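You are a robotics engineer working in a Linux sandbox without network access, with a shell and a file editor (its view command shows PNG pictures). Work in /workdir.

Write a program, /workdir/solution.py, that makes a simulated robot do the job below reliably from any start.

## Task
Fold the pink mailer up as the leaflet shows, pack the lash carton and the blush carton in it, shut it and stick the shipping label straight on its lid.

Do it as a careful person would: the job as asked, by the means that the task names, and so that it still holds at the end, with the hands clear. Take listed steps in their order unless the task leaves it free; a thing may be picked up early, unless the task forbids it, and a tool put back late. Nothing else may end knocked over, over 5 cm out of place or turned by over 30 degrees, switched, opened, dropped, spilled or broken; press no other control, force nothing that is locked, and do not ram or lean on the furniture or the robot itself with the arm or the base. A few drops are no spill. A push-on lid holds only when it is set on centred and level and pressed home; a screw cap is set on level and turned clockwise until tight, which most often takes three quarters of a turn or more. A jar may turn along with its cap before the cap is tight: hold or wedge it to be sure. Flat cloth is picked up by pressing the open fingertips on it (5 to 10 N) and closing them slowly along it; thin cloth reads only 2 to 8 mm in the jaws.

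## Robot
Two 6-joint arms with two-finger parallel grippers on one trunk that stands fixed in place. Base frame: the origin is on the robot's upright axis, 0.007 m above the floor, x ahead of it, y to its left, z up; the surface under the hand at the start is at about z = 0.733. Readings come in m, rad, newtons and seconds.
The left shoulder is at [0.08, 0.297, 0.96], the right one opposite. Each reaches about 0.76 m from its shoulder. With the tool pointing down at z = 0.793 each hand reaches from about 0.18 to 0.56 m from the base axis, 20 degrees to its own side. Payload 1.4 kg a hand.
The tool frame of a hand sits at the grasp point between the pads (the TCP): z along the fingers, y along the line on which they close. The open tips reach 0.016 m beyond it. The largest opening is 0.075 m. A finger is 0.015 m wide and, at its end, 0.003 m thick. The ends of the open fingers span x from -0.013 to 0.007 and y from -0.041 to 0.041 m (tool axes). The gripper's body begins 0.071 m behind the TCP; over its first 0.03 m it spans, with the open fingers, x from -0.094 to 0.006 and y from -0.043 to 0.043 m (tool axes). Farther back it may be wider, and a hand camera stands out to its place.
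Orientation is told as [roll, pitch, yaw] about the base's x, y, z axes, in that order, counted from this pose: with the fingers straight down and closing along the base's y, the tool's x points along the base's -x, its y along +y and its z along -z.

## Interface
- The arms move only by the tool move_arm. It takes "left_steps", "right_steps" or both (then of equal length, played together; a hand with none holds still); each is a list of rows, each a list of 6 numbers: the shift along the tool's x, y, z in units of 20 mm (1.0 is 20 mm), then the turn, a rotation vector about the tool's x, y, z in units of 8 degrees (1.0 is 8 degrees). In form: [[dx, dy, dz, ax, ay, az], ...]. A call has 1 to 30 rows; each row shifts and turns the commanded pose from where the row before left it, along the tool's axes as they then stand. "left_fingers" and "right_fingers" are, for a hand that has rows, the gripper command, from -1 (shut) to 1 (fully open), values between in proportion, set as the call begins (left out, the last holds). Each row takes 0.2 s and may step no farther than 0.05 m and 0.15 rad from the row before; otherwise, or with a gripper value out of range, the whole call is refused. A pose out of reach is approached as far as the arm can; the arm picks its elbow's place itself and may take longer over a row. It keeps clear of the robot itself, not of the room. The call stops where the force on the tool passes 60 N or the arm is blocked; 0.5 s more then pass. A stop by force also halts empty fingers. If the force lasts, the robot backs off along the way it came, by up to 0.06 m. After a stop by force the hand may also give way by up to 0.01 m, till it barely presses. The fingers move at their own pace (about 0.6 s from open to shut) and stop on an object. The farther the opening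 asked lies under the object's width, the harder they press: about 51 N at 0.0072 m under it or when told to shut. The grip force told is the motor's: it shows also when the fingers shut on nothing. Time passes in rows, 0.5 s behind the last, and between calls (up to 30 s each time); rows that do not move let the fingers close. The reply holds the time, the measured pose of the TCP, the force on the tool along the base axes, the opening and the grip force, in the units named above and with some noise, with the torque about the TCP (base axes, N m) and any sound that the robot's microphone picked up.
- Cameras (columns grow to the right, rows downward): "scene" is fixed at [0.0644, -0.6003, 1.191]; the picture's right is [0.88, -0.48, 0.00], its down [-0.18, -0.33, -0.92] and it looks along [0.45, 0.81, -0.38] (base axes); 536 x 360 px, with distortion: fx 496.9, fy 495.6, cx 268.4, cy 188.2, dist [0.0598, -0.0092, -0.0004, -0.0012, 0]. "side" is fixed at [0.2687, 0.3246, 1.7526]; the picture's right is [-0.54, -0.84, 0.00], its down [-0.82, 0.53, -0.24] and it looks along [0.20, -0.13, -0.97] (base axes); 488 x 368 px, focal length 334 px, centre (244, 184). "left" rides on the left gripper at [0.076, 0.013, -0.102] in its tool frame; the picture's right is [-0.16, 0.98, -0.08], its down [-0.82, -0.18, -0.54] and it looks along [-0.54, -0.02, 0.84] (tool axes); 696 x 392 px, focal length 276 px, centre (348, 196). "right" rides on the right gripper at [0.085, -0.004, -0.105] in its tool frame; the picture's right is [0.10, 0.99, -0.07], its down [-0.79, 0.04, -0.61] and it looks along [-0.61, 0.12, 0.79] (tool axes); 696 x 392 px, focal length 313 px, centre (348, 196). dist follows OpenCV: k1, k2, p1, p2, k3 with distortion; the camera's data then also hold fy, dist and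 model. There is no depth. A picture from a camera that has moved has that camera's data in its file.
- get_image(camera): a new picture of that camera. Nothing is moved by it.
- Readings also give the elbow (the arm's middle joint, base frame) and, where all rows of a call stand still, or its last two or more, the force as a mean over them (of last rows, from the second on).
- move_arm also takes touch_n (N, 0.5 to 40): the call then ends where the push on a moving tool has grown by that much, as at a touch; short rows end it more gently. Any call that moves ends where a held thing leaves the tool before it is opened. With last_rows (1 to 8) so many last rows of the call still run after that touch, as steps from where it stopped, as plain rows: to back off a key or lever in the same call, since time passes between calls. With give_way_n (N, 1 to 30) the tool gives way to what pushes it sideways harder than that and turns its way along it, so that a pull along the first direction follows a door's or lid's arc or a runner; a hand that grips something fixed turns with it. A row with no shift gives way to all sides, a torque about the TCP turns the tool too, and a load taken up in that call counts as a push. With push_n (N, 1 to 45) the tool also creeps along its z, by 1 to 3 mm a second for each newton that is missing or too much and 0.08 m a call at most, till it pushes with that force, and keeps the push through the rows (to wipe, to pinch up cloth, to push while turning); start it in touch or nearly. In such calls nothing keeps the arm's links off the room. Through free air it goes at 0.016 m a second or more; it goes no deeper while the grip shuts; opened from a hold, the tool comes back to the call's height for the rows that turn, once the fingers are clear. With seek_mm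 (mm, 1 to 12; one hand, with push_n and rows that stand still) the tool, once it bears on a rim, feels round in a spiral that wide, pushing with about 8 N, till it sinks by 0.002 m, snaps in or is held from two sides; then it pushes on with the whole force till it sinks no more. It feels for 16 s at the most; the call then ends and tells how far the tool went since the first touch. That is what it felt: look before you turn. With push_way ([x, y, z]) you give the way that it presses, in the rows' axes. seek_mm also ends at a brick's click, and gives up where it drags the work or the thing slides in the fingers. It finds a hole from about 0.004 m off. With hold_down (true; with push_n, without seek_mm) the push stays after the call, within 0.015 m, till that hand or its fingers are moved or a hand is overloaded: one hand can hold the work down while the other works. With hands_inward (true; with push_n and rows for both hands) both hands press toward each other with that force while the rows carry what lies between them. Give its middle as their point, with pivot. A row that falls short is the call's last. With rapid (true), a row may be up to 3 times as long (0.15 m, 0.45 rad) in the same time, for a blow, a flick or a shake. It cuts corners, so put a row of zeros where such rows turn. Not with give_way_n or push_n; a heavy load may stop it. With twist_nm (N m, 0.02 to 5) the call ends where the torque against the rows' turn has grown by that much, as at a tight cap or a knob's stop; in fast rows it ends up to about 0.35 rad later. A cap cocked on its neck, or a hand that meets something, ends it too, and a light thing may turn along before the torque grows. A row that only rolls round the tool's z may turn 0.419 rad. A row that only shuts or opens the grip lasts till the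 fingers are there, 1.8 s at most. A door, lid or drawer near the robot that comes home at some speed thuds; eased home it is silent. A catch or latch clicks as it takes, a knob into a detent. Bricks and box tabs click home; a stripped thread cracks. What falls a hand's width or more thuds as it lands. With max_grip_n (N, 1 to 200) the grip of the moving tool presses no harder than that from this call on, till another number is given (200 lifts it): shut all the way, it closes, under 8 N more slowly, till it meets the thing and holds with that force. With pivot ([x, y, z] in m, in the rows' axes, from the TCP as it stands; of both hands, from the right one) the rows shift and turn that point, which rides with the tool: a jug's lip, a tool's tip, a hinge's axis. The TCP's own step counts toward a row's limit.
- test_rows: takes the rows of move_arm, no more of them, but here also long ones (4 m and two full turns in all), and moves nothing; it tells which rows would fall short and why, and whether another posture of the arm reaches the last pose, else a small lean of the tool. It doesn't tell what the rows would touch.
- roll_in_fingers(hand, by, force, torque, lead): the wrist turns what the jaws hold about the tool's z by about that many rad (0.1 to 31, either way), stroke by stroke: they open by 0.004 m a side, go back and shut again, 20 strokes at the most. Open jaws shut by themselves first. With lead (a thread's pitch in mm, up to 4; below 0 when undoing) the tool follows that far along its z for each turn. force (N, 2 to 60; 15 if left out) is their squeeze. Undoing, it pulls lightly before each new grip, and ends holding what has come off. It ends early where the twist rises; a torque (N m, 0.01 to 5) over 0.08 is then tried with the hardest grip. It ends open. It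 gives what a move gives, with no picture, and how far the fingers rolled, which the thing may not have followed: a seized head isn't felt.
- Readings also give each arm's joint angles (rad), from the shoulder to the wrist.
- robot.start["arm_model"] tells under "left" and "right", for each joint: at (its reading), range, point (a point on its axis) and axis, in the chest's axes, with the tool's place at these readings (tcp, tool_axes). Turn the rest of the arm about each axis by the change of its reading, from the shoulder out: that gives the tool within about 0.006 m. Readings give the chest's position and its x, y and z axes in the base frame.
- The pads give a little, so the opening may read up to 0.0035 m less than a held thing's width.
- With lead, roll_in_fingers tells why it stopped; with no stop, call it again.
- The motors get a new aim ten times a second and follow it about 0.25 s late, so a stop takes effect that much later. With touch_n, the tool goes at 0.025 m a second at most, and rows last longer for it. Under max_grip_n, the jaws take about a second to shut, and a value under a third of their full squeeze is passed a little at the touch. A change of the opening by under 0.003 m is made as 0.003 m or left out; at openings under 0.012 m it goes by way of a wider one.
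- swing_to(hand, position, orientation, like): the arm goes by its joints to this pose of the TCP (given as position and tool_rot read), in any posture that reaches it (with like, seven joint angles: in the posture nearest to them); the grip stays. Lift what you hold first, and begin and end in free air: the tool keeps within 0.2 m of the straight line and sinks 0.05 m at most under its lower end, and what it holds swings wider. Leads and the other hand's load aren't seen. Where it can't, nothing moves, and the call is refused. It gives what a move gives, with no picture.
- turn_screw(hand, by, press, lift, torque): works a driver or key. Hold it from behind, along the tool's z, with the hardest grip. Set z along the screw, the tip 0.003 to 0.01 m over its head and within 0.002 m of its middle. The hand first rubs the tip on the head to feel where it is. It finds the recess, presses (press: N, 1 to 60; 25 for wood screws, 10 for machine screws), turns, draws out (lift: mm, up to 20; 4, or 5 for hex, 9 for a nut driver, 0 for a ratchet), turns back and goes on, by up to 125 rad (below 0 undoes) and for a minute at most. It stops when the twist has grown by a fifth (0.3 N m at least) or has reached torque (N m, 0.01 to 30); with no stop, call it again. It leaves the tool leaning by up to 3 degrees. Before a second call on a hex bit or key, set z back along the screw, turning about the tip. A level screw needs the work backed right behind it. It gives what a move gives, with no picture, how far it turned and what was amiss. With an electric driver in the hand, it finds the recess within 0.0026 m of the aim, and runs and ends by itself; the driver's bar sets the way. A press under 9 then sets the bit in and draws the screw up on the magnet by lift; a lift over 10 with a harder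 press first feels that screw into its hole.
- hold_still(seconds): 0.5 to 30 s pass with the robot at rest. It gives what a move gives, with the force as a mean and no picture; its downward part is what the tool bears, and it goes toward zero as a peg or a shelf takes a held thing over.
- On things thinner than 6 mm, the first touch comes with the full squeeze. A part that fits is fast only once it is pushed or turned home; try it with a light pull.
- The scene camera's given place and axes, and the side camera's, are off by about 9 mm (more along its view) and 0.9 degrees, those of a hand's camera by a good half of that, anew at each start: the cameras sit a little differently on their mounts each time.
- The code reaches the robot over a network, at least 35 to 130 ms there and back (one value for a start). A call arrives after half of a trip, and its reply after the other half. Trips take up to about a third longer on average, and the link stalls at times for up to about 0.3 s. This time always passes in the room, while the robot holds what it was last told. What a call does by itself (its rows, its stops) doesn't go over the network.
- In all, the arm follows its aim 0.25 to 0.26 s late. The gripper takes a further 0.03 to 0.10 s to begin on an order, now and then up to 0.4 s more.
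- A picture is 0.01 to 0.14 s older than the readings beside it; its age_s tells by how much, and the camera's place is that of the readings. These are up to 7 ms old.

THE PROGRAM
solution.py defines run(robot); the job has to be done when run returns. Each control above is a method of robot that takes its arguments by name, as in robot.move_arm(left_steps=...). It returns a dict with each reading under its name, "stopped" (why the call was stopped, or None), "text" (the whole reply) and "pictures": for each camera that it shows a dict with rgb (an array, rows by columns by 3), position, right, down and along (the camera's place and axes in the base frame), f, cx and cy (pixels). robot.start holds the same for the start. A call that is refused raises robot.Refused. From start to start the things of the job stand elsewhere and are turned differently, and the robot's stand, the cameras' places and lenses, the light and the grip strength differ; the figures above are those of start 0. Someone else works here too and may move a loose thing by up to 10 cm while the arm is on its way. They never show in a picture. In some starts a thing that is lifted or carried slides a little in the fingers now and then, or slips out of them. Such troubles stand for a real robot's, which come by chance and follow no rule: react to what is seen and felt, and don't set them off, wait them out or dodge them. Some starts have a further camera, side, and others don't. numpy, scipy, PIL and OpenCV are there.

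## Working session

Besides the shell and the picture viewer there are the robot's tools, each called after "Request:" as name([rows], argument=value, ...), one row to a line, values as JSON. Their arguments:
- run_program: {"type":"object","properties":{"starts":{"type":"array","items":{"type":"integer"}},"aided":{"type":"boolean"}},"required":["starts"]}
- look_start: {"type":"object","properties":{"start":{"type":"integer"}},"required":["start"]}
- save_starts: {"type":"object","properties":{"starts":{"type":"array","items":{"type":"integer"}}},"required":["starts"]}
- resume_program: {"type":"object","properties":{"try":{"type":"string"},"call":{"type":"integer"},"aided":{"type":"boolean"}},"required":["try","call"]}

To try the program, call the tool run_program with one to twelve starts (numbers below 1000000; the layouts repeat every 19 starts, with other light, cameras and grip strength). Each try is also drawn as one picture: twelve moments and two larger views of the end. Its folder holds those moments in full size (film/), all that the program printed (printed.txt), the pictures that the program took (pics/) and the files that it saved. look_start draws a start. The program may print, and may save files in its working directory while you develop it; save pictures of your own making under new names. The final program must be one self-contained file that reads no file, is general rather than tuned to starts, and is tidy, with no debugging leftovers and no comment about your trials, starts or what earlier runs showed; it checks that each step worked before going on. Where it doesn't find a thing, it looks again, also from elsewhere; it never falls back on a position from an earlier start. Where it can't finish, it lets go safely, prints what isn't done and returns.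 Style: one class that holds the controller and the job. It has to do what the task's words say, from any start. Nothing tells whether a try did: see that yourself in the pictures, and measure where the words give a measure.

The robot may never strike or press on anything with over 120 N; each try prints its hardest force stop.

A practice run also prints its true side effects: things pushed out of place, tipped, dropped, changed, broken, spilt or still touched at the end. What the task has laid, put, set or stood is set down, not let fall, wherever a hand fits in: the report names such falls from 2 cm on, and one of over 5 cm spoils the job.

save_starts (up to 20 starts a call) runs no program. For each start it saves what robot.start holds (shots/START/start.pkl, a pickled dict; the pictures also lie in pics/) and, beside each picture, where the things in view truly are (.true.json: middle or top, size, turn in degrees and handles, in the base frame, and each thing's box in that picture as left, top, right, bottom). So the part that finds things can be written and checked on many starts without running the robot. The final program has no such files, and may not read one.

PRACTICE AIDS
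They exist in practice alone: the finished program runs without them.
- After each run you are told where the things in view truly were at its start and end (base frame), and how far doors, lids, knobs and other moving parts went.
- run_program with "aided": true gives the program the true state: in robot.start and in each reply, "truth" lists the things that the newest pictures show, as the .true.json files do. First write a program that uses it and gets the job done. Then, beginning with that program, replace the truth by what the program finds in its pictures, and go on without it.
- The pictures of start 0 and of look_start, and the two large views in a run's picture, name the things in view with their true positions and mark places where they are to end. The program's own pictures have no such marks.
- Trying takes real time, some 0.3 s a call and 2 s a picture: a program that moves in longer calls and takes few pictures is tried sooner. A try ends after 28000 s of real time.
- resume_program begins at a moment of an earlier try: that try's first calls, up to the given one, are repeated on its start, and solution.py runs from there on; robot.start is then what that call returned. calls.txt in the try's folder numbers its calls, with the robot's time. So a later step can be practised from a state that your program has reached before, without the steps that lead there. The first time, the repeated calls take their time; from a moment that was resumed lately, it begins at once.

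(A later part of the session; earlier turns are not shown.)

```bash
cd /workdir && cat src/e_fold.py dev/e10.py dev/chain.py
```

```text
    # ---------------------------------------------------------------- path points on the mailer

    def near(self, hand, place, along, camera=(0, -1, 0), push=(0, 0, 0), pad=(0, 0, 0), on=BASE):
        """A path point in the mailer's frame, given for the left hand and mirrored for the right.

        pad leads from place to the middle of the jaws; on is a panel's frame that carries it all along.
        """
        flip = np.diag([SIDE[hand], 1, 1]) @ on[:3, :3]
        rot = aimed(flip @ along, flip @ camera)
        shift = rot[:, 1] * np.sign(rot[:, 1] @ flip @ pad) * np.linalg.norm(pad)
        return spot(self.box, carry(on, place) * [SIDE[hand], 1, 1] + shift, rot, flip @ push)

    def place_of(self, hand):
        """Where a hand's fingertips are in the mailer's frame, mirrored for the right hand."""
        return carry(invert(self.box), self.tip(hand)[:3, 3]) * [SIDE[hand], 1, 1]

    def shifted(self, hand, by):
        """The path point, without a push, that lies by so much (mailer's axes, mirrored) from the hand's goal."""
        return pose(self.box[:3, :3] @ (np.array([SIDE[hand], 1, 1]) * by)) @ self.goal[hand][0], np.zeros(3)

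    def stand_by(self, hand):
        return self.near(hand, (-200, -10, 150), slant(20, 25), slant(90, -120))

    def hold_down(self, hand, x, y, along, camera, force=24, height=45):
        """Presses the mailer on the table with shut fingers."""
        point = lambda z, push=0: self.near(hand, (x, y, z), along, camera, (0, 0, -push))
        rise = [self.shifted(hand, (0, 0, z)) for z in (0, max(0, height - self.place_of(hand)[2]))]
        self.move(fingers={hand: 0}, speed=200, **{hand: rise + [point(height), point(8), point(4), point(4, force)]})

    def let_go(self, hand, back=(0, 0, 100), width=None):
        """Takes the load off a hand, opens it to width and draws it back."""
        self.move(fingers=None if width is None else {hand: width},
                  **{hand: [self.shifted(hand, by) for by in ((0, 0, 0), (0, 0, 0), back)]})

    def grip(self, hand, force=200):
        """Shuts the jaws where they are; gives the width of what they hold."""
        self.move(fingers={hand: 0}, squeeze=force, **{hand: [self.goal[hand]] * (2 if force > 50 else 4)})
        return self.opening(hand)

    # ---------------------------------------------------------------- folding the tray

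    def by_edge(self, hand, crease, y, pitch=0.0):
        """Gives a function for path points on arcs about the crease of a side panel that lies flat."""
        def arc(radius, angle, lean, inward=0, lift=0, pad=0, z=0):
            c, s = np.cos(angle * DEG), np.sin(angle * DEG)
            return self.near(hand, (crease - radius * c, y, z + radius * s), slant(lean, 0) + [0, pitch, 0], pad=(pad, 0, 0),
                             push=(inward * c + lift * s, 0, lift * c - inward * s))
        return arc

    def prise(self, hand, arc, length, top=46):
        """Bends a flat side panel up by its cut edge, so that it stays ajar; tells whether the finger held on."""
        self.move(fingers={hand: 0}, speed=200, **{hand: [arc(length + 8, 0, 3, z=z) for z in (60, 8)]})
        path = [arc(length + 8, 0, 3, 0, -4)] * 2 + [arc(length + 4, 0, 3, 3, -4), arc(length, 0, 3, 6, -4), arc(length, 0, 3, 5.5, -1)]
        path += [arc(length, a, 3 - 0.4 * a, 5.5, 1.6 * min(1, a / 13)) for a in np.array([0, 0.1, 0.25, 0.5, 0.75, 1]) * top]
        self.move(speed=100, **{hand: path})
        held = np.linalg.norm(self.tip(hand)[:3, 3] - path[-1][0][:3, 3]) < 14
        status(self, f"V {held}", hand)
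        self.move(fingers={hand: 0}, **{hand: [arc(length + 2, top - 6, -10), arc(length + 20, top - 16, 5)]})
        return held

    def pinch(self, hand, arc, length, depth=26):
        """Gets a finger under a panel that is ajar and pinches it."""
        self.move(fingers={hand: 30}, **{hand: [arc(length + 20, 16, 35, pad=15), arc(length + 12, 0, 48, pad=15, z=10)]})
        status(self, "before", hand)
        self.move(speed=60, **{hand: [arc(length - 10, 0, 48, 1, 0, 15, z=9)]})
        status(self, "in", hand)
        self.move(speed=80, **{hand: [arc(length - 14, 28, 48, 2, 1, 15), arc(length - depth, 42, 48, 1, 1, 15)]})
        status(self, "under", hand)
        self.move(fingers={hand: 0}, squeeze=200, speed=40, **{hand: [arc(length - depth, 42, 48)]})
        status(self, "grip", hand)
        return self.opening(hand) > 1

    def start_wall(self, wall):
        """Starts the front or back wall's crease by pulling the wall up by its left ear."""
        way, pitch = (1, 0) if wall == "back" else (-1, 0.45)
        for _ in range(4):
            if self.prise("left", self.by_edge("left", -95, way * 82, 0.2 * (way > 0)), 52):
                if self.pinch("left", self.by_edge("left", -95, way * 90, pitch), 52):
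                    break
        else:
            raise RuntimeError("no ear")
        place = self.place_of("left")
        point = lambda angle, pull: self.near("left", place, slant(48, 0) + [0, pitch, 0], push=(0, 0, pull), on=folded({wall: angle})[wall])
        self.move(left=[point(15, 2), point(32, 2), point(46 - 4 * way, 2)]); status(self, 50, "left"); snap(self, "f")
        self.move(left=[point(36, 1), point(22, 0)]); status(self, 22, "left")
        self.let_go("left", (-45, 0, 25), 25)

    def fold_front_wall(self):
        def point(angle, radius=50, pull=0, press=0, late=0):
            frame = folded({"front": angle})["front"]
            lean, heading, camera = (np.interp(late or angle, (70, 92), pair) for pair in ((42, 43), (68, 22), (-180, -80)))
            return self.near("left", carry(frame, (-40, -56.5 - radius, -2)), slant(lean, heading), slant(90, camera), frame[:3, :3] @ [0, press, pull])
        self.move(fingers={"left": 0}, speed=200, left=[point(50, 120), point(20, 85), point(9, 80)])
        self.move(speed=100, left=[point(13, 52), point(17, 45, 2, 3), point(27, 47, 5, 3), point(45, 47, 7, 2)]); status(self, 45, "left"); snap(self, "l")
        self.move(left=[point(70, 46, 6, 2), point(92, 45, 5, 2), point(100, 46, 6, 1)]); status(self, 100, "left")
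        self.move(left=[point(112, 48, 6)]); status(self, 112, "left"); self.move(left=[point(124, 50, 7)]); status(self, 124, "left")
        self.move(left=[point(140, 52, 9)]); status(self, 140, "left"); snap(self, "l")
        self.note(self.robot.hold_still(seconds=5))
        self.move(left=[point(125, 50, 4), point(105, 50, 2), point(85, late=99), point(66, 60, late=99), point(80, 120, late=99)]); status(self, "off", "left")

    def behind_lid(self, angle, pull=0, depth=10, press=0, gap=40):
        """A path point at which the left hand's open jaws have the wing between them and push the lid at its edge."""
        fold, dip = (np.interp(angle, (5, 25, 50, 90, 145), values) * DEG for values in ((34, 30, 24, 8, -3), (-25, -10, 8, 25, 24)))
        along = np.array([np.cos(fold) * np.cos(dip), -np.sin(dip), -np.sin(fold) * np.cos(dip)])
        return self.near("left", (-87.2, 188, 0) + depth * along, along, (0, -1, 0), (pull * np.sin(fold) / 2, -press, pull), (0, 0, gap / 2),
                         folded({"back": angle})["back"])

    def fold_back_wall(self):
        self.hold_down("right", 0, 0, slant(38, 55), slant(90, -128), height=70); status(self, "hold", "right")
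        low = lambda x, y, z: self.near("left", (x, y, z), slant(52, 28), pad=(0, 0, 20))
        self.move(fingers={"left": 40}, speed=200, left=[low(-175, 150, 50), low(-160, 165, 8), low(-115, 186, 8)]); status(self, "in", "left")
        self.move(speed=100, left=[self.behind_lid(16, 0.5, 0), self.behind_lid(28, 1.5)]); status(self, 28, "left"); snap(self, "f")
        self.move(left=[self.behind_lid(a, 2.3) for a in (45, 65, 85, 96)]); status(self, 96, "left"); snap(self, "f")
        self.move(fingers={"left": 14}, left=[self.behind_lid(a, pull, gap=14) for a, pull in ((80, 1.3), (65, 0.7), (50, 0))]); status(self, 50, "left")
        self.hold_down("right", -200, -22, slant(35, 78), slant(90, -102), 28, 70); status(self, "hold", "right")
        self.move(left=[self.behind_lid(a, pull, press=pull / 2, gap=14) for a, pull in ((70, 1), (85, 1.6), (100, 2.2))]); status(self, 100, "left")
        self.move(left=[self.behind_lid(a, pull, press=1, gap=14) for a, pull in ((115, 2.2), (130, 2.2), (145, 3))]); status(self, 145, "left"); snap(self, "f")
        self.note(self.robot.hold_still(seconds=5))
        self.move(left=[self.behind_lid(a, pull, gap=14) for a, pull in ((130, 1.5), (110, 1), (90, 0.3), (78, 0))])
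        self.let_go("left", (-90, -15, 40))

    def fold_ear(self, hand, wall):
        way, name = 1 if wall == "back" else -1, f"left {wall} ear"
        keys = ((self.angles[wall], 48, 3, -88), (78, 53, 50, -90), (77, 41, 42, -152), (64, 37, 20, -166)) if way > 0 else (
            (self.angles[wall], 32, 35, -150), (90, 32, 28, -135), (86, 32, 15, -125), (72, 32, 5, -120))

        def point(angle, pull=0, gap=4, up=0, radius=39):
            tilt, lean, heading, camera = (np.interp(angle, (0, 55, 95, 140), values) for values in zip(*keys))
            frame = folded({wall: tilt, name: angle})[name]
            return self.near(hand, carry(frame, (-95 - radius, way * (81 + 2 * way), -gap)) + [0, 0, up], slant(lean, heading), slant(90, camera), frame[:3, :3] @ [pull / 4, 0, pull])
        self.move(fingers={hand: 0}, speed=200, **{hand: [point(0, 0, 5, 60, 90), point(0, 0, 19 + 5 * way, 6, 72), point(0, 0, 19 + 5 * way, 4)]}); status(self, "at", hand)
        self.move(speed=100, **{hand: [point(a, 2.5) for a in (15, 35, 55, 75, 95)]}); status(self, 90, hand)
        self.move(speed=100, **{hand: [point(120, 2.5)] + [point(150, 2.5)] * 3}); status(self, 140, hand); snap(self, "t")
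        self.move(**{hand: [point(125, 1), point(100, up=8), point(75, up=14), point(60, gap=14, up=16)]}); status(self, "off", hand)
        self.let_go(hand, (-70, 0, 30))

    def on_front_wall(self, hand, angle=80, up=0, tilt=0, x=-45, lean=0, press=0):
        """The path point at which a hand has the front wall between its jaws and tips the box over its far end."""
        frame = pose((98, 0, 0), turn(1, tilt * DEG)) @ pose((-98, 0, 0)) @ folded({"front": angle})["front"]
        along = np.array([np.sin(lean * DEG), np.cos(lean * DEG), 0])
        return self.near(hand, (x, -56.5 - 26, CARD / 2) - up * along, along, (-1, 0, 0), -press * frame[2, :3], on=frame)

    def rise(self, hand, height=110):
        """Path points that take the load off a hand and raise it clear of the walls."""
        return [self.shifted(hand, (0, 0, 0)), self.shifted(hand, (0, -10, max(0, height - self.place_of(hand)[2])))]

    def carry_box(self, hand, target):
        self.move(speed=200, **{OTHER[hand]: self.rise(OTHER[hand]) + [self.stand_by(OTHER[hand])]})
        self.move(fingers={hand: 50}, speed=200, **{hand: self.rise(hand) + [self.on_front_wall(hand, up=50, x=-30), self.on_front_wall(hand, x=-30)]})
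        self.grip(hand); status(self, "pinch", hand)
        start, path = self.box, []
        for share, angle, up in ((0, 64, 8), (1, 64, 8), (1, 84, 0)):
            self.box = pose((0, 0, up)) @ between(start, target, share)
            path.append(self.on_front_wall(hand, angle, x=-30))
        self.move(speed=100, **{hand: path})
        self.move(fingers={hand: 30}, **{hand: path[-1:] * 2 + [self.on_front_wall(hand, 84, 45, x=-30)]})

    def on_strip(self, hand, outer, ridge, radius, lean, pull=0, gap=0, z=-3, pitch=0.55):
        frame = folded({"left outer": outer, "left top": ridge / 2, "left inner": ridge / 2})["left inner"]
        return self.near(hand, carry(frame, (-168 - radius, -12, z)), slant(lean, 0) + [0, pitch, 0], push=frame[:3, :3] @ [0, 0, pull], pad=(-gap / 2, 0, 0))

    def start_side(self, hand):
        """Tips the box over on the far side, which creases that side's outer wall."""
        point = lambda angle, up=0, tilt=0, press=0: self.on_front_wall(hand, angle, up, tilt, -16, 42, press)
        self.move(speed=200, **{OTHER[hand]: self.rise(OTHER[hand]) + [self.near(OTHER[hand], (-350, -110, 140), slant(30, 0), slant(90, -130))]})
        self.move(fingers={hand: 50}, speed=200, **{hand: self.rise(hand, 85) + [point(78, 60), point(78)]})
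        self.grip(hand); status(self, "pinch", hand)
        for tilt in (20, 45, 66):
            self.move(**{hand: [point(86, 0, tilt, 1.5 + tilt / 60)]}); status(self, tilt, hand); snap(self, "F")
        self.note(self.robot.hold_still(seconds=3)); status(self, "held", hand)
        self.move(**{hand: [point(86, 0, 30, 1), point(86, 0, 0, 1)]}); status(self, "down", hand)
        self.move(**{hand: [point(92, 0, 0, 12)]}); status(self, "hold", hand)

    def clamp_ears(self, hand):
        """Ends with both ears of a side in that hand's jaws, which keeps the front and back walls upright."""
        helper = OTHER[hand]

        def on_ear(wall, ear, back=0, pull=0, press=0):
            along = unit([0.93, -1, 0])
            tip, _ = self.near(helper, (-95 - 27, 56.5 + 42, CARD / 2) - back * along, along, (-1, 0, 0),
                               on=folded({"back": wall, "left back ear": ear})["left back ear"])
            return tip, self.box[:3, :3] @ [0, -pull, -press]
        astride = lambda y, z, pull=0, press=0, x=-96: self.near(hand, (x, y, z), slant(35, 90), push=(0, pull, -press))
        wall, ear = self.angles["back"], self.angles[helper + " back ear"]
        self.move(fingers={helper: 44}, speed=200, **{helper: [on_ear(wall + 10, 85, 90), on_ear(wall, ear, 45), on_ear(wall, ear)]})
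        self.grip(helper); status(self, "ear", helper)
        self.move(**{helper: [on_ear(94, 90, 0, 2, 2), on_ear(94, 90, 0, 2, 11)]}); status(self, "ear down", helper)
        self.move(fingers={hand: 44}, **{hand: [self.shifted(hand, (0, 0, 0))] * 2 + [self.shifted(hand, (-20, -8, 55))]})
        self.move(speed=200, **{hand: [astride(-10, 85, x=-103), astride(9, 40, x=-103), astride(9, 13, x=-103)]}); status(self, "astride", hand)
        self.move(fingers={hand: 10}, **{hand: [astride(9, 13)]}); self.settle(hand); status(self, "settled", hand)
        self.grip(hand, 5); status(self, "clamp", hand); snap(self, "f l")
        self.move(**{hand: [astride(15, 8, 3, 4)] * 2, helper: [on_ear(94, 90, 0, 4, 11)]}); status(self, "drag", hand)
        self.move(**{hand: [astride(17, 8, 5, 6)] * 2, helper: [on_ear(94, 90, 0, 5, 11)]}); status(self, "drag", hand)
        self.grip(hand); status(self, "hard", hand)
        self.move(fingers={helper: 24}, **{hand: [self.near(hand, self.place_of(hand), slant(35, 90), push=(0, 0, -14))],
                                           helper: [on_ear(92, 86)] * 2 + [self.shifted(helper, (0, 0, 45))]}); status(self, "left", hand)

    def roll_side(self, hand):
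        point = lambda *a: self.on_strip(hand, *a)
        start = self.angles[hand + " outer"] - 4
        self.move(fingers={hand: 0}, speed=200, **{hand: [point(start + 22, 0, 95, 25), point(start, 0, 90, 45), point(start, 0, 45, 45)]}); status(self, "at", hand); snap(self, "f")
        self.move(**{hand: [point(a, 4, 35, 60 - a / 2.2, 1.5) for a in (40, 55, 70, 90)]}); status(self, "up", hand); snap(self, "f")
        self.move(fingers={hand: 64}, **{hand: [point(90, 12, 37, 18, 1.8, g) for g in (10, 37, 64)]}); status(self, "open", hand)
        self.move(**{hand: [point(90, a, 42, 18, 4, 64) for a in (30, 55)]}); status(self, 55, hand); snap(self, "f")
        self.move(fingers={hand: 58}, **{hand: [point(90, a, 38, 8, 4, 58) for a in (80, 105)]}); status(self, 105, hand); snap(self, "f")
        astride = lambda z, gap, press=0: self.near(hand, (-100 + gap / 2, -12, z), (0, 0.55, -1), push=(0, 0, -press))
        self.move(fingers={hand: 46}, **{hand: [astride(48, 44, 5), astride(44, 44, 5)]}); status(self, 46, hand)
        self.move(fingers={hand: 0}, squeeze=10, speed=30, **{hand: [astride(36, 30, 4), astride(28, 10, 2)]}); status(self, "soft", hand); snap(self, "f")
        self.move(fingers={hand: 0}, squeeze=200, **{hand: [astride(28, 10, 3)] * 2}); status(self, "hard", hand); snap(self, "f")
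        if not any("click" in line for line in self.heard): keep(self, "pinched"); 1 / 0
        self.move(fingers={hand: 40}, **{hand: [astride(28, 10)] * 2 + [astride(100, 10)]}); status(self, "off", hand)
def relocate(j):
    j.look('side'); status(j,'seen'); j.box=j.gauge@true_box(j.robot.T); j.box[2,3]=j.table; j.angles=true_angles(j.robot.T)
def teleport(j,x,y,d):
    for h in SIDE: j.let_go(h,(-40,0,80))
    j.box=level_pose(x,y,j.table,(d-90)*DEG); r=j.robot.rep; q=r.d.qpos; q[0]=2
    j.move(speed=300,**{h:[j.hover(h,330,220,180,yaw=-20)] for h in SIDE})
    q[:3]=x/1e3,y/1e3,r.z; q[3:7]=np.cos((d-90)*DEG/2),0,0,np.sin((d-90)*DEG/2); j.note(j.robot.hold_still(seconds=.5)); r.touch={}
def steps(j):
    def front0():
        j.move(speed=250,**{h:[j.stand_by(h)] for h in SIDE}); j.look('left')
        j.hold_down('right',0,26,slant(32,2),slant(90,-192),25); status(j,'hold','right'); j.start_wall('front')
    yield 'front0',front0
    yield 'front',j.fold_front_wall
    yield 'back0',lambda:(j.move(left=[j.stand_by('left')],speed=250),j.start_wall('back'))
    yield 'back',j.fold_back_wall
    def hold(h):
        j.move(speed=250,**{k:[j.shifted(k,(0,0,0)),j.shifted(k,(0,0,90)),j.stand_by(k)] for k in SIDE}); relocate(j)
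        j.hold_down(h,-20,-20,slant(28,55),slant(90,-92),20,90); status(j,'hold',h)
    yield 'hold',lambda:hold('right')
    yield 'lears',lambda:(j.fold_ear('left','front'),j.fold_ear('left','back'))
    yield 'carry',lambda:j.carry_box('left',level_pose(425,150,j.table,-93*DEG))
    yield 'rears',lambda:(j.hold_down('left',-20,-20,slant(28,55),slant(90,-92),20,80),j.fold_ear('right','front'),j.fold_ear('right','back'))
    yield 'rstart',lambda:j.start_side('left')
    yield 'clamp',lambda:j.clamp_ears('left')
    yield 'rside',lambda:j.roll_side('right')
def experiment(j,tag):
    if tag is None:
        j.calibrate(); j.gauge=j.box@invert(true_box(j.robot.T)); keep(j,'cal'); tag='cal'
    todo=list(steps(j)); names=[t for t,_ in todo]
    for t,f in todo[names.index(tag)+1 if tag in names else 0:][:int(j.robot.opt.get('k',99))]:
        f(); relocate(j); keep(j,t)
```

```bash
cd /workdir && cat dev/devlib.py build.sh m.sh last.sh src/c_calib.py
```

```text
# ======================= development only =======================
import pickle, time, os, sys, traceback
np.set_printoptions(precision=1,suppress=True,linewidth=220)
_f=None; _p=print
def dprint(*a,**k):
    global _f
    if not os.path.basename(os.getcwd())[:3].isdigit(): return _p(*a,**k)
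    if _f is None: _f=open('out.txt','w')
    _p(*a,**k,file=_f,flush=True)
class Rec:
    def __init__(s,robot):
        s.rep=None; s.opt={}; s.r=robot; s.start=robot.start; s.Refused=robot.Refused; s.log=[('start',{},robot.start,None)]; s.job=None; s.n=0; s.T={}; s.upd(robot.start)
    def upd(s,r):
        s.fresh={t['name']:t for t in r.get('truth') or []}; s.T.update(s.fresh)
    def __getattr__(s,name):
        def f(**k):
            r=getattr(s.r,name)(**k); s.n+=1; s.upd(r); q=dict(r); q['n']=s.n
            if q.get('pictures') and not s.rep: q['pictures']={c:{**p,'rgb':cv2.imencode('.png',p['rgb'])[1]} for c,p in q['pictures'].items()}
            s.log.append((name,k,q,pickle.dumps({a:getattr(s.job,a,None) for a in('aim','goal','box','angles')}) if s.job else None))
            e=[l for l in r['text'].split('\n') if l and not l.startswith(('left_','right_','chest','time','taken')) and 'joints allow' not in l]
            if e and name!='test_rows': dprint('   !',s.n,r.get('time'),e)
            return r
        return f
    def save(s): pickle.dump(s.log,open('log.pkl','wb'))
TRUE_NAME={k:'pink mailer '+{'front':'front wall','back':'back wall','tuck':'tuck flap'}.get(k,k).replace('outer','outer wall').replace('inner','inner wall').replace('top','wall top').replace('wing','lid wing') for k in PANELS if k!='floor'}
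def true_angles(T): return {k:T[n]['now'] for k,n in TRUE_NAME.items() if n in T}
def snap(j,*a,**k):
    if j.robot.rep: j.robot.rep.snap(*a,**k)
def short(n): return ''.join(w[0] for w in n.split()[2:])
def true_box(T):
    m=T['pink mailer']; y=m['yaw']*DEG
    for n in('outer wall',):
        a,b=T.get('pink mailer right '+n),T.get('pink mailer left '+n)
        if a and b and 'pivot' in a: d=np.array(a['pivot'])-b['pivot']; y=np.arctan2(d[1],d[0])
    return level_pose(*(np.array(m['centre'])*1e3-[0,0,1.35]),y)
def status(j,tag='',*hands):
    R=j.robot; s=f'[{R.n} {j.reading["time"]}] {tag}'
    for h in hands: s+=f' {h[0]}{carry(invert(j.box),j.tip(h)[:3,3]).round()} F{(j.box[:3,:3].T@j.force(h)).round()} w{j.opening(h):.1f}'
    if 'pink mailer' in R.fresh and j.box is not None:
        d=invert(j.box)@getattr(j,'gauge',BASE)@true_box(R.fresh); s+=f' box{d[:3,3].round()} {yaw_of(d)/DEG:.0f}'+(f' tilt{R.fresh["pink mailer"]["tilt"]}' if R.fresh["pink mailer"]["tilt"] else '')
    s+=' '+' '.join(f"{short(n)}={t['now']:.0f}" for n,t in sorted(R.fresh.items()) if 'now' in t and abs(t['now'])>2.5)
    if R.rep: s+=' | '+' '.join(f'{k}:{f:.0f}'.replace(' ','_') for k,f in R.rep.touch.items() if f>.3); R.rep.touch={}
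    dprint(s.replace('.  ',' ').replace('. ',' ').replace('.]',']').replace('  ',' '))
def keep(j,tag):
    d={k:v for k,v in j.__dict__.items() if k not in('robot',)}; d['reading']={k:v for k,v in d['reading'].items() if k!='pictures'}
    if j.robot.rep: return j.robot.opt.get('nokeep') or pickle.dump((j.robot.rep.state(),d),open(f'/workdir/st/{tag}.pkl','wb'))
    pickle.dump((j.robot.n,tag,d),open(f'state_{j.robot.n}_{tag}.pkl','wb')); dprint('== state',j.robot.n,tag)
def make_job(robot):
    """fresh job, or the kept state that matches a resumed moment"""
    import glob
    R=Rec(robot)
    if robot.start.get('time',1)==0: j=MailerJob(R); R.job=j; return j,None
    st=robot.start; late=st['text'].startswith('taken')
    if late: st=robot.hold_still(seconds=.5)
    for f in sorted(glob.glob('/workdir/runs/*/state_*.pkl'),reverse=True):
        n,tag,d=pickle.load(open(f,'rb')); r=d['reading']
        if abs(r['time']-st['time'])<.25+3*late and all(np.abs(np.array(r[k])-st[k]).max()<.003 for k in('left_position','right_position')):
            j=MailerJob.__new__(MailerJob); j.__dict__.update(d); j.robot=R; j.reading=st; R.job=j; R.n=n; dprint('resumed',f); return j,tag
    raise Exception('no state '+str({k:v for k,v in st.items() if k in ('time','left_position','right_position')}))
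def rpy(r,p,y): return Rotation.from_euler('xyz',[r,p,y],degrees=True).as_matrix()@DOWN
def run(robot):
    j,tag=make_job(robot)
    try: experiment(j,tag)
    except Exception: dprint(' <'.join(f'{f.name}:{f.lineno}' for f in traceback.extract_tb(sys.exc_info()[2])[:0:-1]),repr(sys.exc_info()[1])[:150])
    finally: j.robot.save()
def replay(run):
    """job (from the run's or its parent's kept state) and its views"""
    import glob
    L=pickle.load(open(run+'/log.pkl','rb')); fs=sorted(glob.glob(run+'/state_*.pkl'),key=lambda f:int(f.split('state_')[1].split('_')[0]))
    first=open(run+'/out.txt').readline()
    if first.startswith('resumed'): fs=[first.split()[1]]
    j=MailerJob.__new__(MailerJob); j.__dict__.update(pickle.load(open(fs[0],'rb'))[2]); V=[]; T={}
    for name,k,r,st in L:
        if 'left_position' in r: j.reading=r
        if st: j.__dict__.update(pickle.loads(st))
        fresh={t['name']:t for t in r.get('truth') or []}; T={**T,**fresh}
        if name=='get_image':
            c=k['camera']; v=dict(r['pictures'][c],name=c,n=r['n'],T=T,fresh=fresh,reading=j.reading,box=j.box,angles=getattr(j,'angles',None)); v['rgb']=cv2.imdecode(v['rgb'],1)
            if c in SIDE: v.update(joints=j.read_joints(c),eye=j.tool(c)@j.mount[c])
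            else: v['eye']=j.fixed_eye[c]
            V.append(v)
    return j,V,L
def dirn(lean,az): return np.array([np.sin(lean*DEG)*np.cos(az*DEG),np.sin(lean*DEG)*np.sin(az*DEG),-np.cos(lean*DEG)])
#!/bin/bash
# build.sh exp.py : dev build ; build.sh : final
cd /workdir
if [ -n "$1" ]; then cat src/[a-y]_*.py dev/devlib.py $@ > solution.py; cat src/[a-y]_*.py dev/devlib.py > lib.py; else cat src/*.py > solution.py; fi
python3 -m py_compile solution.py
#!/bin/bash
cd /workdir; ./build.sh dev/e10.py dev/chain.py && python3 rep.py "$@" | sed 's/[LR].tip>floor:[12].//; s/box. *-*0 -*0 -*0. -*0//' | cut -c1-230
#!/bin/bash
cd /workdir; n=$(ls runs | tail -1 | cut -d_ -f1); for d in runs/${n}_*; do echo "## $d"; cat $d/out.txt; done; date
    # ---------------------------------------------------------------- finding the blank, calibrating on it

    def top_view(self, view, image, height, scale=5):
        """An image laid out on a level plane: rows run along base x from 0, columns along y from -800."""
        x, y = np.mgrid[0:1000:scale, -800:800:scale]
        pixels, depth = project(view, np.stack([x, y, np.full(x.shape, height)], -1))
        return sample(image, pixels), in_view(view, pixels, depth)

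    def spot_blank(self, view):
        """The pose at which the flat blank's shape best fits a view, and the contrast of that fit."""
        pink, seen = self.top_view(view, log_pink(view["rgb"]), self.table)
        seen &= self.top_view(view, view["rgb"].max(2), self.table)[0] > 90
        if not seen.any():
            return np.eye(4), 0.0
        pink = (np.clip(pink - np.percentile(pink[seen], 30), 0, 0.4) - 0.17) * seen
        best = (-np.inf, None, None)
        for yaw in np.arange(0, 360, 4) * DEG:
            inside = np.zeros((141, 141), np.uint8)
            corners = OUTLINE @ turn(2, yaw)[:2, :2].T / 5 + 70
            cv2.fillPoly(inside, [np.int32(corners[:, ::-1] * 16)], 1, shift=4)
            shape = 1.5 * inside - 0.5 * cv2.dilate(inside, np.ones((9, 9), np.uint8))
            score = cv2.filter2D(np.float32(pink), -1, np.float32(shape), borderType=cv2.BORDER_CONSTANT)
            if score.max() > best[0]:
                best = (score.max(), np.unravel_index(score.argmax(), score.shape), yaw)
        score, (row, col), yaw = best
        return level_pose(5 * row, 5 * col - 800, self.table, yaw), score / inside.sum()

    def trace_blank(self, view, blank, reaches=(30, 18, 10, 6, 4, 3)):
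        """Follows the flat blank's outline in a view.

        Gives the camera's pose in the blank's frame, with a matrix that weighs small changes of it, or None.
        """
        points, ways = along_edges(np.c_[OUTLINE, np.full(len(OUTLINE), CARD)], 4)
        start, shift = invert(blank) @ view["eye"], np.zeros(6)
        scale = np.array([1, 1, 1, 0.004, 0.004, 0.004])
        pink, lit = log_pink(view["rgb"]), view["rgb"].max(2) > 80
        for reach in reaches:
            eye = start @ nudge(shift * scale)
            pixels, depth = project(view, points, eye)
            normals = unit(project(view, points + ways, eye)[0] - pixels)[:, ::-1] * [-1, 1]
            offset, height = strongest_step(pink, lit, pixels, normals, reach)
            found = in_view(view, pixels, depth) & (height > 0.12)
            if found.sum() < 90:
                return None
            targets, across = (pixels + offset[:, None] * normals)[found], normals[found]

            def misfit(x):
                moved = project(view, points[found], start @ nudge(x * scale))[0]
                return np.r_[((moved - targets) * across).sum(1) / max(0.5, reach / 6), x / 30]

            fit = least_squares(misfit, shift, loss="cauchy", max_nfev=15)
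            shift = fit.x
            if reach == 6:
                bench = np.median(sample(view["rgb"], (targets + 5 * across)[None])[0], 0)
                pink = cv2.GaussianBlur(np.float32(view["rgb"] @ ([1, -2, 1] / bench)), (0, 0), 0.7)
        if (np.abs(fit.fun) < 1.5).sum() < max(90, 0.65 * found.sum()):
            return None
        spread = np.linalg.inv(fit.jac.T @ fit.jac) * 9 + np.eye(6) * 0.5
        return start @ nudge(shift * scale), np.linalg.cholesky(np.linalg.inv(spread)).T / scale

    def finger_ends(self, hand, views):
        """The open fingers' ends: their places in the tool's frame and their pixels in the hand's camera."""
        light = np.max([view["rgb"].mean(2) for view in views], 0).astype(np.float32)
        ends, pixels = [], []
        for side in (-1, 1):
            end = np.array([6.3, side * (self.opening(hand) / 2 + 1.4), 15.5])
            guess, root = project(views[0], [end, end - [6, 0, 20]], self.mount[hand])[0]
            ahead = unit(guess - root)
            u, v = np.mgrid[-45:30:0.25, -35:35:0.25]
            patch = guess + u[..., None] * ahead + v[..., None] * ahead[::-1] * [-1, 1]
            values = sample(light, patch)
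            labels, count = ndimage.label(values < (np.percentile(values, 1) + np.median(values)) / 2)
            if count:
                finger = labels == 1 + np.argmax(np.bincount(labels.ravel())[1:])
                far = u[finger].max()
                ends.append(end)
                pixels.append(guess + far * ahead + v[finger & (u > far - 2)].mean() * ahead[::-1] * [-1, 1])
        return np.array(ends), np.array(pixels)

    def solve_arms(self, sights, fingers):
        """Fits both arms' errors, the hand cameras' mounts and the blank's pose to the traced views."""
        prior = np.r_[np.array([0.6, 0.8, 0.8, 2, 1, 3, 0.2, 0.5, 0.5]) * DEG, 2, 2, 2, 4, 4, 4, [0.5 * DEG] * 3]
        usual = np.r_[np.zeros(6), np.array([0.1, 0.7, 0.7]) * DEG, np.zeros(9)]
        start = self.box

        def unpack(x):
            arms = {hand: usual + prior * part for hand, part in zip(SIDE, x[4:].reshape(2, -1))}
            return start @ level_pose(*x[:3], x[3] / 200), arms

        def misfit(x):
            blank, arms = unpack(x)
            out = [x[4:]]
            for hand, values in arms.items():
                mount = self.mount[hand] @ nudge(values[12:])
                for view, (eye, weights) in sights[hand]:
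                    gap = invert(blank @ eye) @ true_tool(hand, view["joints"], values[:12]) @ mount
                    out.append(weights @ np.r_[gap[:3, 3], to_rotvec(gap[:3, :3])])
                ends, pixels = fingers[hand]
                out.append((project(view, ends, mount)[0] - pixels).ravel() / 0.5)
            return np.concatenate(out)

        fit = least_squares(misfit, np.zeros(40), max_nfev=6)
        fit = least_squares(misfit, fit.x, loss="soft_l1", f_scale=2, max_nfev=8)
        self.box, arms = unpack(fit.x)
        self.table = self.box[2, 3]
        for hand, values in arms.items():
            self.errors[hand], self.mount[hand] = values[:12], self.mount[hand] @ nudge(values[12:])
            joints = arm_joints(hand, self.aim[hand])[0] - self.trim[hand]
            self.goal[hand] = (true_tool(hand, joints, self.errors[hand]) @ pose(TIP), np.zeros(3))
        return fit

    def hover(self, hand, x, y, height, roll=0, pitch=0, yaw=0, middle=0.0):
        """A path point over the table, given for the left hand and mirrored about y = middle for the right."""
        side = SIDE[hand]
        return spot(BASE, (x, middle + side * y, self.table + height), hand_rot(side * roll, pitch, side * yaw))

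    def calibrate(self):
        """Looks at the flat blank from several poses of each hand and calibrates arms and cameras on it."""
        blank, contrast = self.spot_blank(self.look("scene"))
        middle = np.clip(blank[1, 3], -100, 130) if contrast > 0.1 else 0.0
        views, sights = {hand: [] for hand in SIDE}, {hand: [] for hand in SIDE}
        for sideways in (middle, middle - 80 * np.sign(middle + 0.1)):
            for place in SURVEY:
                self.move(fingers={hand: 75 for hand in SIDE}, speed=220,
                          **{hand: [self.hover(hand, *place, middle=sideways)] for hand in SIDE})
                for hand in SIDE:
                    view = self.look(hand)
                    views[hand].append(view)
                    blank, contrast = self.spot_blank(view)
                    traced = self.trace_blank(view, blank) if contrast > 0.07 else None
                    if traced:
                        sights[hand].append((view, traced))
            guesses = np.array([view["eye"] @ invert(eye) for hand in SIDE for view, (eye, _) in sights[hand]])
            if len(guesses):
                ends = guesses[:, :3] @ [0, 250, 0, 1]
                typical = guesses[np.linalg.norm(ends[:, None] - ends, axis=2).sum(1).argmin()]
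                self.box = level_pose(*typical[:3, 3], yaw_of(typical))
                for hand in SIDE:
                    sights[hand] = [(view, traced) for view, traced in sights[hand] if np.linalg.norm(
                        (self.box @ traced[0] - view["eye"])[:3, 3]) < 60]
            if min(map(len, sights.values())) >= 5:
                break
        else:
            raise RuntimeError("the flat mailer was not found")
        self.fit = self.solve_arms(sights, {hand: self.finger_ends(hand, views[hand]) for hand in SIDE})
        self.sights = [len(s) for s in sights.values()]
```

```bash
cd /workdir && cat rep.py
```

```text
"""my own rough physics model of arms + blank.  python3 rep.py [state-to-load] [key=value ...]"""
import sys,pickle,numpy as np,mujoco,cv2,importlib.util,traceback,json,glob,time,os
from scipy.spatial import ConvexHull
sp=importlib.util.spec_from_file_location('S',os.environ.get('SOL','/workdir/solution.py')); S=importlib.util.module_from_spec(sp); sp.loader.exec_module(S)
D=S.DEG; v=lambda a:' '.join('%.6g'%x for x in np.ravel(a))
def prism(c,z0,z1): c=np.array(c,float); return np.r_[np.c_[c,np.full(len(c),z0)],np.c_[c,np.full(len(c),z1)]]
def box(x0,x1,y0,y1,z0,z1): return prism([(x0,y0),(x1,y0),(x1,y1),(x0,y1)],z0,z1)
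def rod(a,b,r,r2=None):
    a,b=np.array(a,float),np.array(b,float); R=S.aimed(b-a,(.3,.5,.8)); t=np.arange(8)*np.pi/4; c=np.c_[np.cos(t),np.sin(t)]@R[:,:2].T
    return np.r_[a+r*c,b+(r2 or r)*c]
SEC=[(16,-6,2),(-1,-14,5),(-21,-34,10.5),(-38,-58,18),(-56,-60,26)]
def finger(s): return [np.array([(x,s*y,z) for z,xb,t in SEC[i:i+2] for x in(xb,6.5) for y in(1,t)]) for i in range(4)]+[box(-95,-58,s*.5,s*12,-56,-42),np.array([(x,s*y,z) for z,xb,t in((15.5,-5.5,1.6),(-21,-20,7)) for x in(xb,6) for y in(0,t)])]
ARM={6:[('slider',box(-94,6,-43,43,-80,-57)),('wrist',rod((-44,0,-80),(-44,0,-195),31)),('cam',box(76,108,-16,16,-131,-99)),('stalk',rod((-14,0,-108),(78,0,-113),6))],
     3:[('j5',rod((25,0,-74),(95,0,-74),33)),('j4',rod((0,-35,0),(0,35,0),31))],2:[('fore',rod((0,0,40),(225,0,60),42,33))],1:[('upper',rod((0,0,0),(0,0,264),35))]}
def parts(name):
    c=S.PANELS[name][3]
    if name=='floor':
        P=[box(-89,89,-56.5,56.5,0,2.7)]
        for s in(-1,1): P+=[box(s*94,s*98.2,-56.5,56.5,0,2.7)]
        return P
    P=[prism(c,0,2.7)]
    if 'inner' in name: s=np.sign(c[0][0]); P+=[box(s*229,s*231.5,y*19,y*39,0,2.7) for y in(-1,1)]
    return P
def layout(n):
    T={}
    for f in glob.glob(f'/workdir/shots/{n}/pics/*.true.json'):
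        d=json.load(open(f))
        for t in (d if isinstance(d,list) else d['things']): T[t['name']]=t
    l=T['shipping label']; y=(l['yaw']+90)*D
    T['label feeder']=dict(centre=np.array(l['centre'])+[.04*np.cos(y),.04*np.sin(y),-.0375],size=[.12,.118,.075],yaw=l['yaw'])
    return T
def draw(polys,eye,at,size=(520,400),f=700):
    """polys: (vertices, colour, simplices)"""
    R=S.aimed(np.array(at,float)-eye,np.cross(np.array(at,float)-eye,(1e-3,0,1))); W,H=size; im=np.full((H,W,3),225,np.uint8); Z=np.zeros((H,W),np.float32); I=np.zeros((H,W),np.int16)
    for k,(V,col) in enumerate(polys):
        L=(V-eye)@R; hull=ConvexHull(L)
        if L[:,2].min()<20: continue
        P=L[:,:2]/L[:,2:]*f+[W/2,H/2]
        for tri,e in zip(hull.simplices,hull.equations):
            if e[3]<=1e-6: continue
            p=P[tri]; x0,y0=np.maximum(p.min(0).astype(int)-1,0); x1,y1=np.minimum(p.max(0).astype(int)+2,[W,H])
            if x1<=x0 or y1<=y0: continue
            m=np.zeros((y1-y0,x1-x0),np.uint8); cv2.fillConvexPoly(m,np.int32((p-[x0,y0])*16),1,shift=4)
            yy,xx=np.ogrid[y0:y1,x0:x1]; z=np.minimum(-(e[0]*(xx-W/2)/f+e[1]*(yy-H/2)/f+e[2])/e[3],1/L[tri,2].min()); m=(m>0)&(z>Z[y0:y1,x0:x1])
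            Z[y0:y1,x0:x1][m]=z[m]; I[y0:y1,x0:x1][m]=k+1; im[y0:y1,x0:x1][m]=np.array(col)*(.65+.35*(e[:3]@[-.4,-.6,-.69]))
    e=(I!=np.roll(I,1,0))|(I!=np.roll(I,1,1)); im[e]=im[e]*.55
    return im
def colour(n): return (200,130,90) if n.startswith('L.') else (90,170,110) if n.startswith('R.') else (120,120,120) if 'feeder' in n else (40,140,250) if 'carton' in n else (120,200,250) if 'ear' in n or 'wing' in n else (190,160,250)
VIEWS=dict(f=(0,-650,420),l=(-700,-60,260),r=(700,-60,260),b=(60,750,300),t=(0,-30,850),bl=(-450,450,450),fl=(-420,-480,400),F=(0,-750,60),L=(-750,0,60),R=(750,0,60),B=(0,750,60))
def views(polys,B,which,zoom=1,at=(0,20,60)): return np.hstack([draw(polys,S.carry(B,VIEWS[w]),S.carry(B,at),(440,360),750*zoom) for w in which.split()])
class Rep:
    class Refused(Exception): pass
    def __init__(s,n=9,mu=.9,muf=.5,jf=1.5,mut=.32,muc=.45,crease=1.,seed=0,err=0.,x=None,y=None,yaw=None,**k):
        T=s.T=layout(int(n)); m=T['pink mailer']; s.z=z=m['foot_top_z'][0]; meshes=[]; s.verts=[]; s.rng=np.random.default_rng(int(seed))
        if x is not None: m['centre']=[x/1e3,y/1e3,0]; m['yaw']=yaw
        if k.get('clear'):
            for i,nm in enumerate(('lash carton','blush carton','label feeder')): T[nm]['centre']=[1.2,i*.3,T[nm]['centre'][2]]
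        def g(name,V,cls,extra=''):
            meshes.append(f'<mesh name="m{len(meshes)}" vertex="{v(np.array(V)/1e3)}"/>'); s.verts.append((f'{name}#{len(meshes)}',np.array(V,float)))
            if name[1]=='.': extra='contype="2" conaffinity="5"' if name[0]=='L' else 'contype="4" conaffinity="3"'
            return f'<geom name="{name}#{len(meshes)}" type="mesh" mesh="m{len(meshes)-1}" class="{cls}" {extra}/>'
        def panel(name,origin):
            par,way,cr,c=S.PANELS[name]; h=np.array([way[0]*cr,way[1]*cr,1.35]) if par else np.zeros(3)
            head=f'<body name="{name}" pos="{v((h-origin)/1e3)}"><joint name="{name}" axis="{way[1]} {-way[0]} 0" range="-0.6 2.443" damping="0.004" armature="2e-5" frictionloss="0.004" solreflimit="0.004 1"/>' if par else f'<body name="floor" pos="{v(m["centre"][:2])} {z}" euler="0 0 {m["yaw"]*D}"><freejoint/>'
            return head+''.join(g(name,P-h,'card') for P in parts(name))+''.join(panel(k,h) for k in S.PANELS if S.PANELS[k][0]==name)+'</body>'
        W=panel('floor',0); act=''; eq=''
        for h,sg in S.SIDE.items():
            H=h[0].upper()+'.'; p=np.array([60,300*sg,960.])
            for i in range(6):
                W+=f'<body pos="{v(p/1e3)}" gravcomp="1"><inertial pos="{v(S.LINKS[i]/2e3)}" mass="{[.2,1.4,1,.45,.4,.7][i]}" diaginertia=".001 .001 .001"/><joint name="{h}{i}" axis="{v(np.eye(3)[S.AXES[i]])}" armature="{[.03,.002][i>2]}" damping="{[6,6,5,1.5,.7,.5][i]}" frictionloss="{jf*[.35,.35,.35,.08,.04,.04][i]}"/>'+''.join(g(H+a,V,'arm') for a,V in ARM.get(i,[])); p=S.LINKS[i]
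                act+=f'<position joint="{h}{i}" kp="{S.STIFFNESS[i]/1e3/(1+S.GIVE[i])}"/>'
            W+=f'<body name="{h}" pos="{v(p/1e3)}" xyaxes="-1 0 0 0 1 0">'+''.join(g(H+a,V,'arm') for a,V in ARM[6])
            for q in(-1,1):
                W+=f'<body name="{h}f{q}" gravcomp="1"><inertial pos="0 0 -.03" mass=".07" diaginertia="3e-5 3e-5 3e-5"/><joint name="{h}f{q}" type="slide" axis="0 {q} 0" range="0 .0375" damping="300" armature="1" solreflimit="0.004 1"/>'+''.join(g(H+['tip','fing','fin','fin','fin','pad'][i],V,['arm','pad'][i==5]) for i,V in enumerate(finger(q)))+'</body>'
                act+=f'<position joint="{h}f{q}" kp="14000" forcerange="-51 51"/>'
            eq+=f'<equality><joint joint1="{h}f1" joint2="{h}f-1" solref="0.004 1"/></equality><contact><exclude body1="{h}f1" body2="{h}f-1"/></contact>'
            W+='</body>'*7
        for nm in('lash carton','blush carton','label feeder'):
            t=T[nm]; a=np.array(t['size'])*500
            W+=f'<body name="{nm}" pos="{v(t["centre"])}" euler="0 0 {t["yaw"]*D}">'+('<freejoint/>' if 'carton' in nm else '')+g(nm,box(-a[0],a[0],-a[1],a[1],-a[2],a[2]),'card','density="400"')+'</body>'
        X=f'''<mujoco><compiler angle="radian"/><option timestep="0.002" integrator="implicitfast" cone="elliptic" impratio="10" iterations="60" tolerance="1e-9"><flag multiccd="enable"/></option><default><geom solref="0.004 1" solimp="0.98 0.998 0.0005"/>
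        <default class="card"><geom density="170" friction="{muc}"/></default><default class="arm"><geom mass="0" friction="{muf}" priority="2"/></default><default class="pad"><geom mass="0" friction="{mu} 0.03 0.01" condim="4" priority="3"/></default></default>
        <asset>{"".join(meshes)}</asset><worldbody><geom name="table#" type="plane" size="2 2 1" pos="0 0 {z}" friction="{mut}" priority="1"/>{W}</worldbody><actuator>{act}</actuator>{eq}</mujoco>'''
        s.m=m=mujoco.MjModel.from_xml_string(X); s.d=d=mujoco.MjData(m); s.names=[k for k in S.PANELS if k!='floor']
        s.j=np.array([m.joint(k).id for k in s.names]); s.q=m.jnt_qposadr[s.j]; s.peak=np.full(len(s.j),13*D); s.relax=np.zeros(len(s.j)); s.rest=np.zeros(len(s.j))
        s.My=crease*np.array([{'front':190,'back':190,'lid':174,'tuck':164,'ear':58,'outer':114,'top':107,'inner':107,'wing':100}[k.split()[-1]] for k in s.names])*.00172
        s.aim={h:S.pose((300,200*sg,z*1e3+200),S.DOWN) for h,sg in S.SIDE.items()}; s.grip={h:75. for h in S.SIDE}; s.cmd={}
        s.qa={h:m.joint(h+'0').qposadr[0] for h in S.SIDE}; s.touch={}; s.film=[]
        for i,h in enumerate(S.SIDE):
            s.cmd[h]=S.arm_joints(h,s.aim[h])[0]; d.qpos[s.qa[h]:][:8]=d.ctrl[8*i:8*i+8]=np.r_[s.cmd[h],.0375,.0375]
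        s.gn=[m.geom(i).name.split('#')[0] for i in range(m.ngeom)]; s.play(.2); s.start=s.reply(); s.start['time']=0
        s.start['pictures']=pickle.load(open(f'/workdir/shots/{int(n)}/start.pkl','rb'))['pictures']
    KEYS=('peak','relax','rest','aim','grip','cmd')
    def state(s): return pickle.dumps((s.d.qpos,s.d.ctrl,s.d.time,s.m.actuator_forcerange,[getattr(s,k) for k in s.KEYS]))
    def load(s,b):
        s.d.qpos[:],s.d.ctrl[:],s.d.time,s.m.actuator_forcerange[:],r=pickle.loads(b); s.__dict__.update(zip(s.KEYS,r)); s.play(.02)
    def play(s,t,to=None):
        m,d=s.m,s.d; n=int(round(t/.02)); a=dict(s.cmd); f=np.zeros(6)
        for k in range(n):
            for i,h in enumerate(S.SIDE):
                if to and h in to: s.cmd[h]=a[h]+(to[h]-a[h])*(k+1)/n
                d.ctrl[8*i:8*i+6]+=(s.cmd[h]-d.ctrl[8*i:8*i+6])*.2; d.ctrl[8*i+6:8*i+8]+=np.clip((s.grip[h] if s.grip[h]>.01 else -5)/2e3-d.ctrl[8*i+6],-.00125,.00125)
            q=d.qpos[s.q]; s.peak=np.maximum(s.peak,q); s.relax+=(q>s.peak-.1)*(q>1)*(1-s.relax)*.02/4
            s.rest=(s.peak-13*D)*(.5+.09*s.relax); m.dof_frictionloss[m.jnt_dofadr[s.j]]=.085*s.My; m.dof_solimp[m.jnt_dofadr[s.j],:2]=.999; m.dof_solref[m.jnt_dofadr[s.j],0]=.004; m.qpos_spring[s.q]=s.rest; m.jnt_stiffness[s.j]=s.My*(.92-.25*(1-np.exp(-(s.peak-13*D)/.5)))/(s.peak-(s.peak-13*D)*.5)
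            mujoco.mj_step(m,d,10)
            if k%5==4:
                for i in range(d.ncon):
                    a1,b1=sorted(s.gn[x] for x in d.contact.geom[i])
                    if a1[1]=='.': mujoco.mj_contactForce(m,d,i,f); key=a1+'>'+b1; s.touch[key]=max(s.touch.get(key,0),f[0])
    def frame(s,name): b=s.d.body(name); return S.pose(b.xpos*1e3,b.xmat.reshape(3,3))
    def reply(s,text=''):
        d=s.d; r=dict(stopped=None,text=text,time=round(d.time,1),pictures={})
        for i,h in enumerate(S.SIDE):
            q=d.qpos[s.qa[h]:][:8].copy(); q[:6]+=(d.ctrl[8*i:8*i+6]-q[:6])*S.GIVE/(1+S.GIVE); F=S.arm_frames(h,q[:6]); r[h+'_position']=F[6][:3,3]/1e3; r[h+'_tool_rot']=S.Rotation.from_matrix(F[6][:3,:3]@S.DOWN).as_euler('xyz')
            J=np.c_[S.joint_torques(F,F[6][:3,3],np.eye(3))/1e3,[f[:3,a] for f,a in zip(F,S.AXES)]]; w=-np.linalg.lstsq(J,d.actuator_force[8*i:8*i+6],rcond=1e-2)[0]
            r[h+'_wrist_force']=w[:3]; r[h+'_torque']=w[3:]; r[h+'_gripper_width']=max(0,q[6]+q[7]); r[h+'_finger_force']=-d.actuator_force[8*i+6]
        def thing(n,F,p=(0,0,0)): return dict(name=n,centre=S.carry(F,p)/1e3,yaw=S.yaw_of(F)/D,tilt=round(np.arccos(min(1,F[2,2]))/D),size=s.T[n]['size'])
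        r['truth']=[thing('pink mailer',s.frame('floor'),(0,0,1.35))]+[thing(n,s.frame(n)) for n in('lash carton','blush carton','label feeder')]+[s.T['shipping label']]+[dict(name=S.TRUE_NAME[k],now=a/D) for k,a in zip(s.names,d.qpos[s.q])]
        return r
    def move_arm(s,max_grip_n=None,**k):
        hs=[h for h in S.SIDE if h+'_steps' in k]
        for h in hs:
            if h+'_fingers' in k: s.grip[h]=(k[h+'_fingers']+1)*37.5
            if max_grip_n: i=8*(h=='right')+6; s.m.actuator_forcerange[i:i+2,0]=-min(25,max_grip_n); s.m.dof_damping[s.m.jnt_dofadr[s.m.actuator_trnid[i:i+2,0]]]=min(300,20*max_grip_n)
        for rows in zip(*[k[h+'_steps'] for h in hs]):
            for h,row in zip(hs,rows): s.aim[h]=s.aim[h]@S.nudge(np.array(row)*([20]*3+[8*D]*3))
            to={h:S.arm_joints(h,s.aim[h])[0] for h in hs}
            for h in hs:
                if S.body_gap(S.arm_frames(h,to[h]))<0: s.touch[h+' GUARD']=99
            g=S.ball_gap(*[S.arm_balls(S.arm_frames(h,to.get(h,s.cmd[h]))) for h in S.SIDE])
            if g<12: s.touch['GHOST']=max(s.touch.get('GHOST',0),12-g)
            s.play(.2,to)
        s.play(.5); return s.reply()
    def hold_still(s,seconds): s.play(seconds); return s.reply()
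    def get_image(s,camera): return dict(text="",truth=s.reply()["truth"],pictures={camera:s.start['pictures'][camera]})
    def snap(s,which='bl',zoom=1,at=(0,20,60),tag=''):
        P=[(S.carry(s.frame(int(s.m.geom(n).bodyid[0])),V),colour(n)) for n,V in s.verts if 'upper' not in n]; F=s.frame('floor')
        for w in which.split():
            im=views(P,S.level_pose(*F[:3,3],S.yaw_of(F)),w,zoom,at); cv2.putText(im,f'{s.d.time:.0f}s {w} {tag}',(4,16),0,.5,(0,0,0)); s.film.append(im)
def sheet(F,name,cols=3):
    F=F+[F[0]*0]*(-len(F)%cols if len(F)>cols else 0); cv2.imwrite(name,np.vstack([np.hstack(F[i:i+cols]) for i in range(0,len(F),cols)]))
def trial(tag=None,**o):
    rep=Rep(**o); R=S.Rec(rep); j=S.MailerJob(R); R.job=j; R.rep=rep; R.opt=o
    if tag: b,d=pickle.load(open(f'/workdir/st/{tag}.pkl','rb')); rep.load(b); j.__dict__.update(d); R.upd(rep.reply())
    else: j.box=S.true_box(R.T); j.table=j.box[2,3]; j.gauge=np.eye(4); tag='cal'
    if o.get('err'):
        for h in S.SIDE: j.errors[h][9:12]=rep.rng.normal(0,o['err'],3)
    try: S.experiment(j,tag)
    except Exception: print(' <'.join(f'{f.name}:{f.lineno}' for f in traceback.extract_tb(sys.exc_info()[2])[:0:-1]),repr(sys.exc_info()[1]))
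    return rep,j
if __name__=='__main__':
    o={a.split('=')[0]:float(a.split('=')[1]) for a in sys.argv[1:] if '=' in a}; t=time.time()
    rep,j=trial(*[a for a in sys.argv[1:] if '=' not in a],**o); print('took %.0f s'%(time.time()-t))
    if rep.film: sheet(rep.film,'/workdir/v/rep.png')
```

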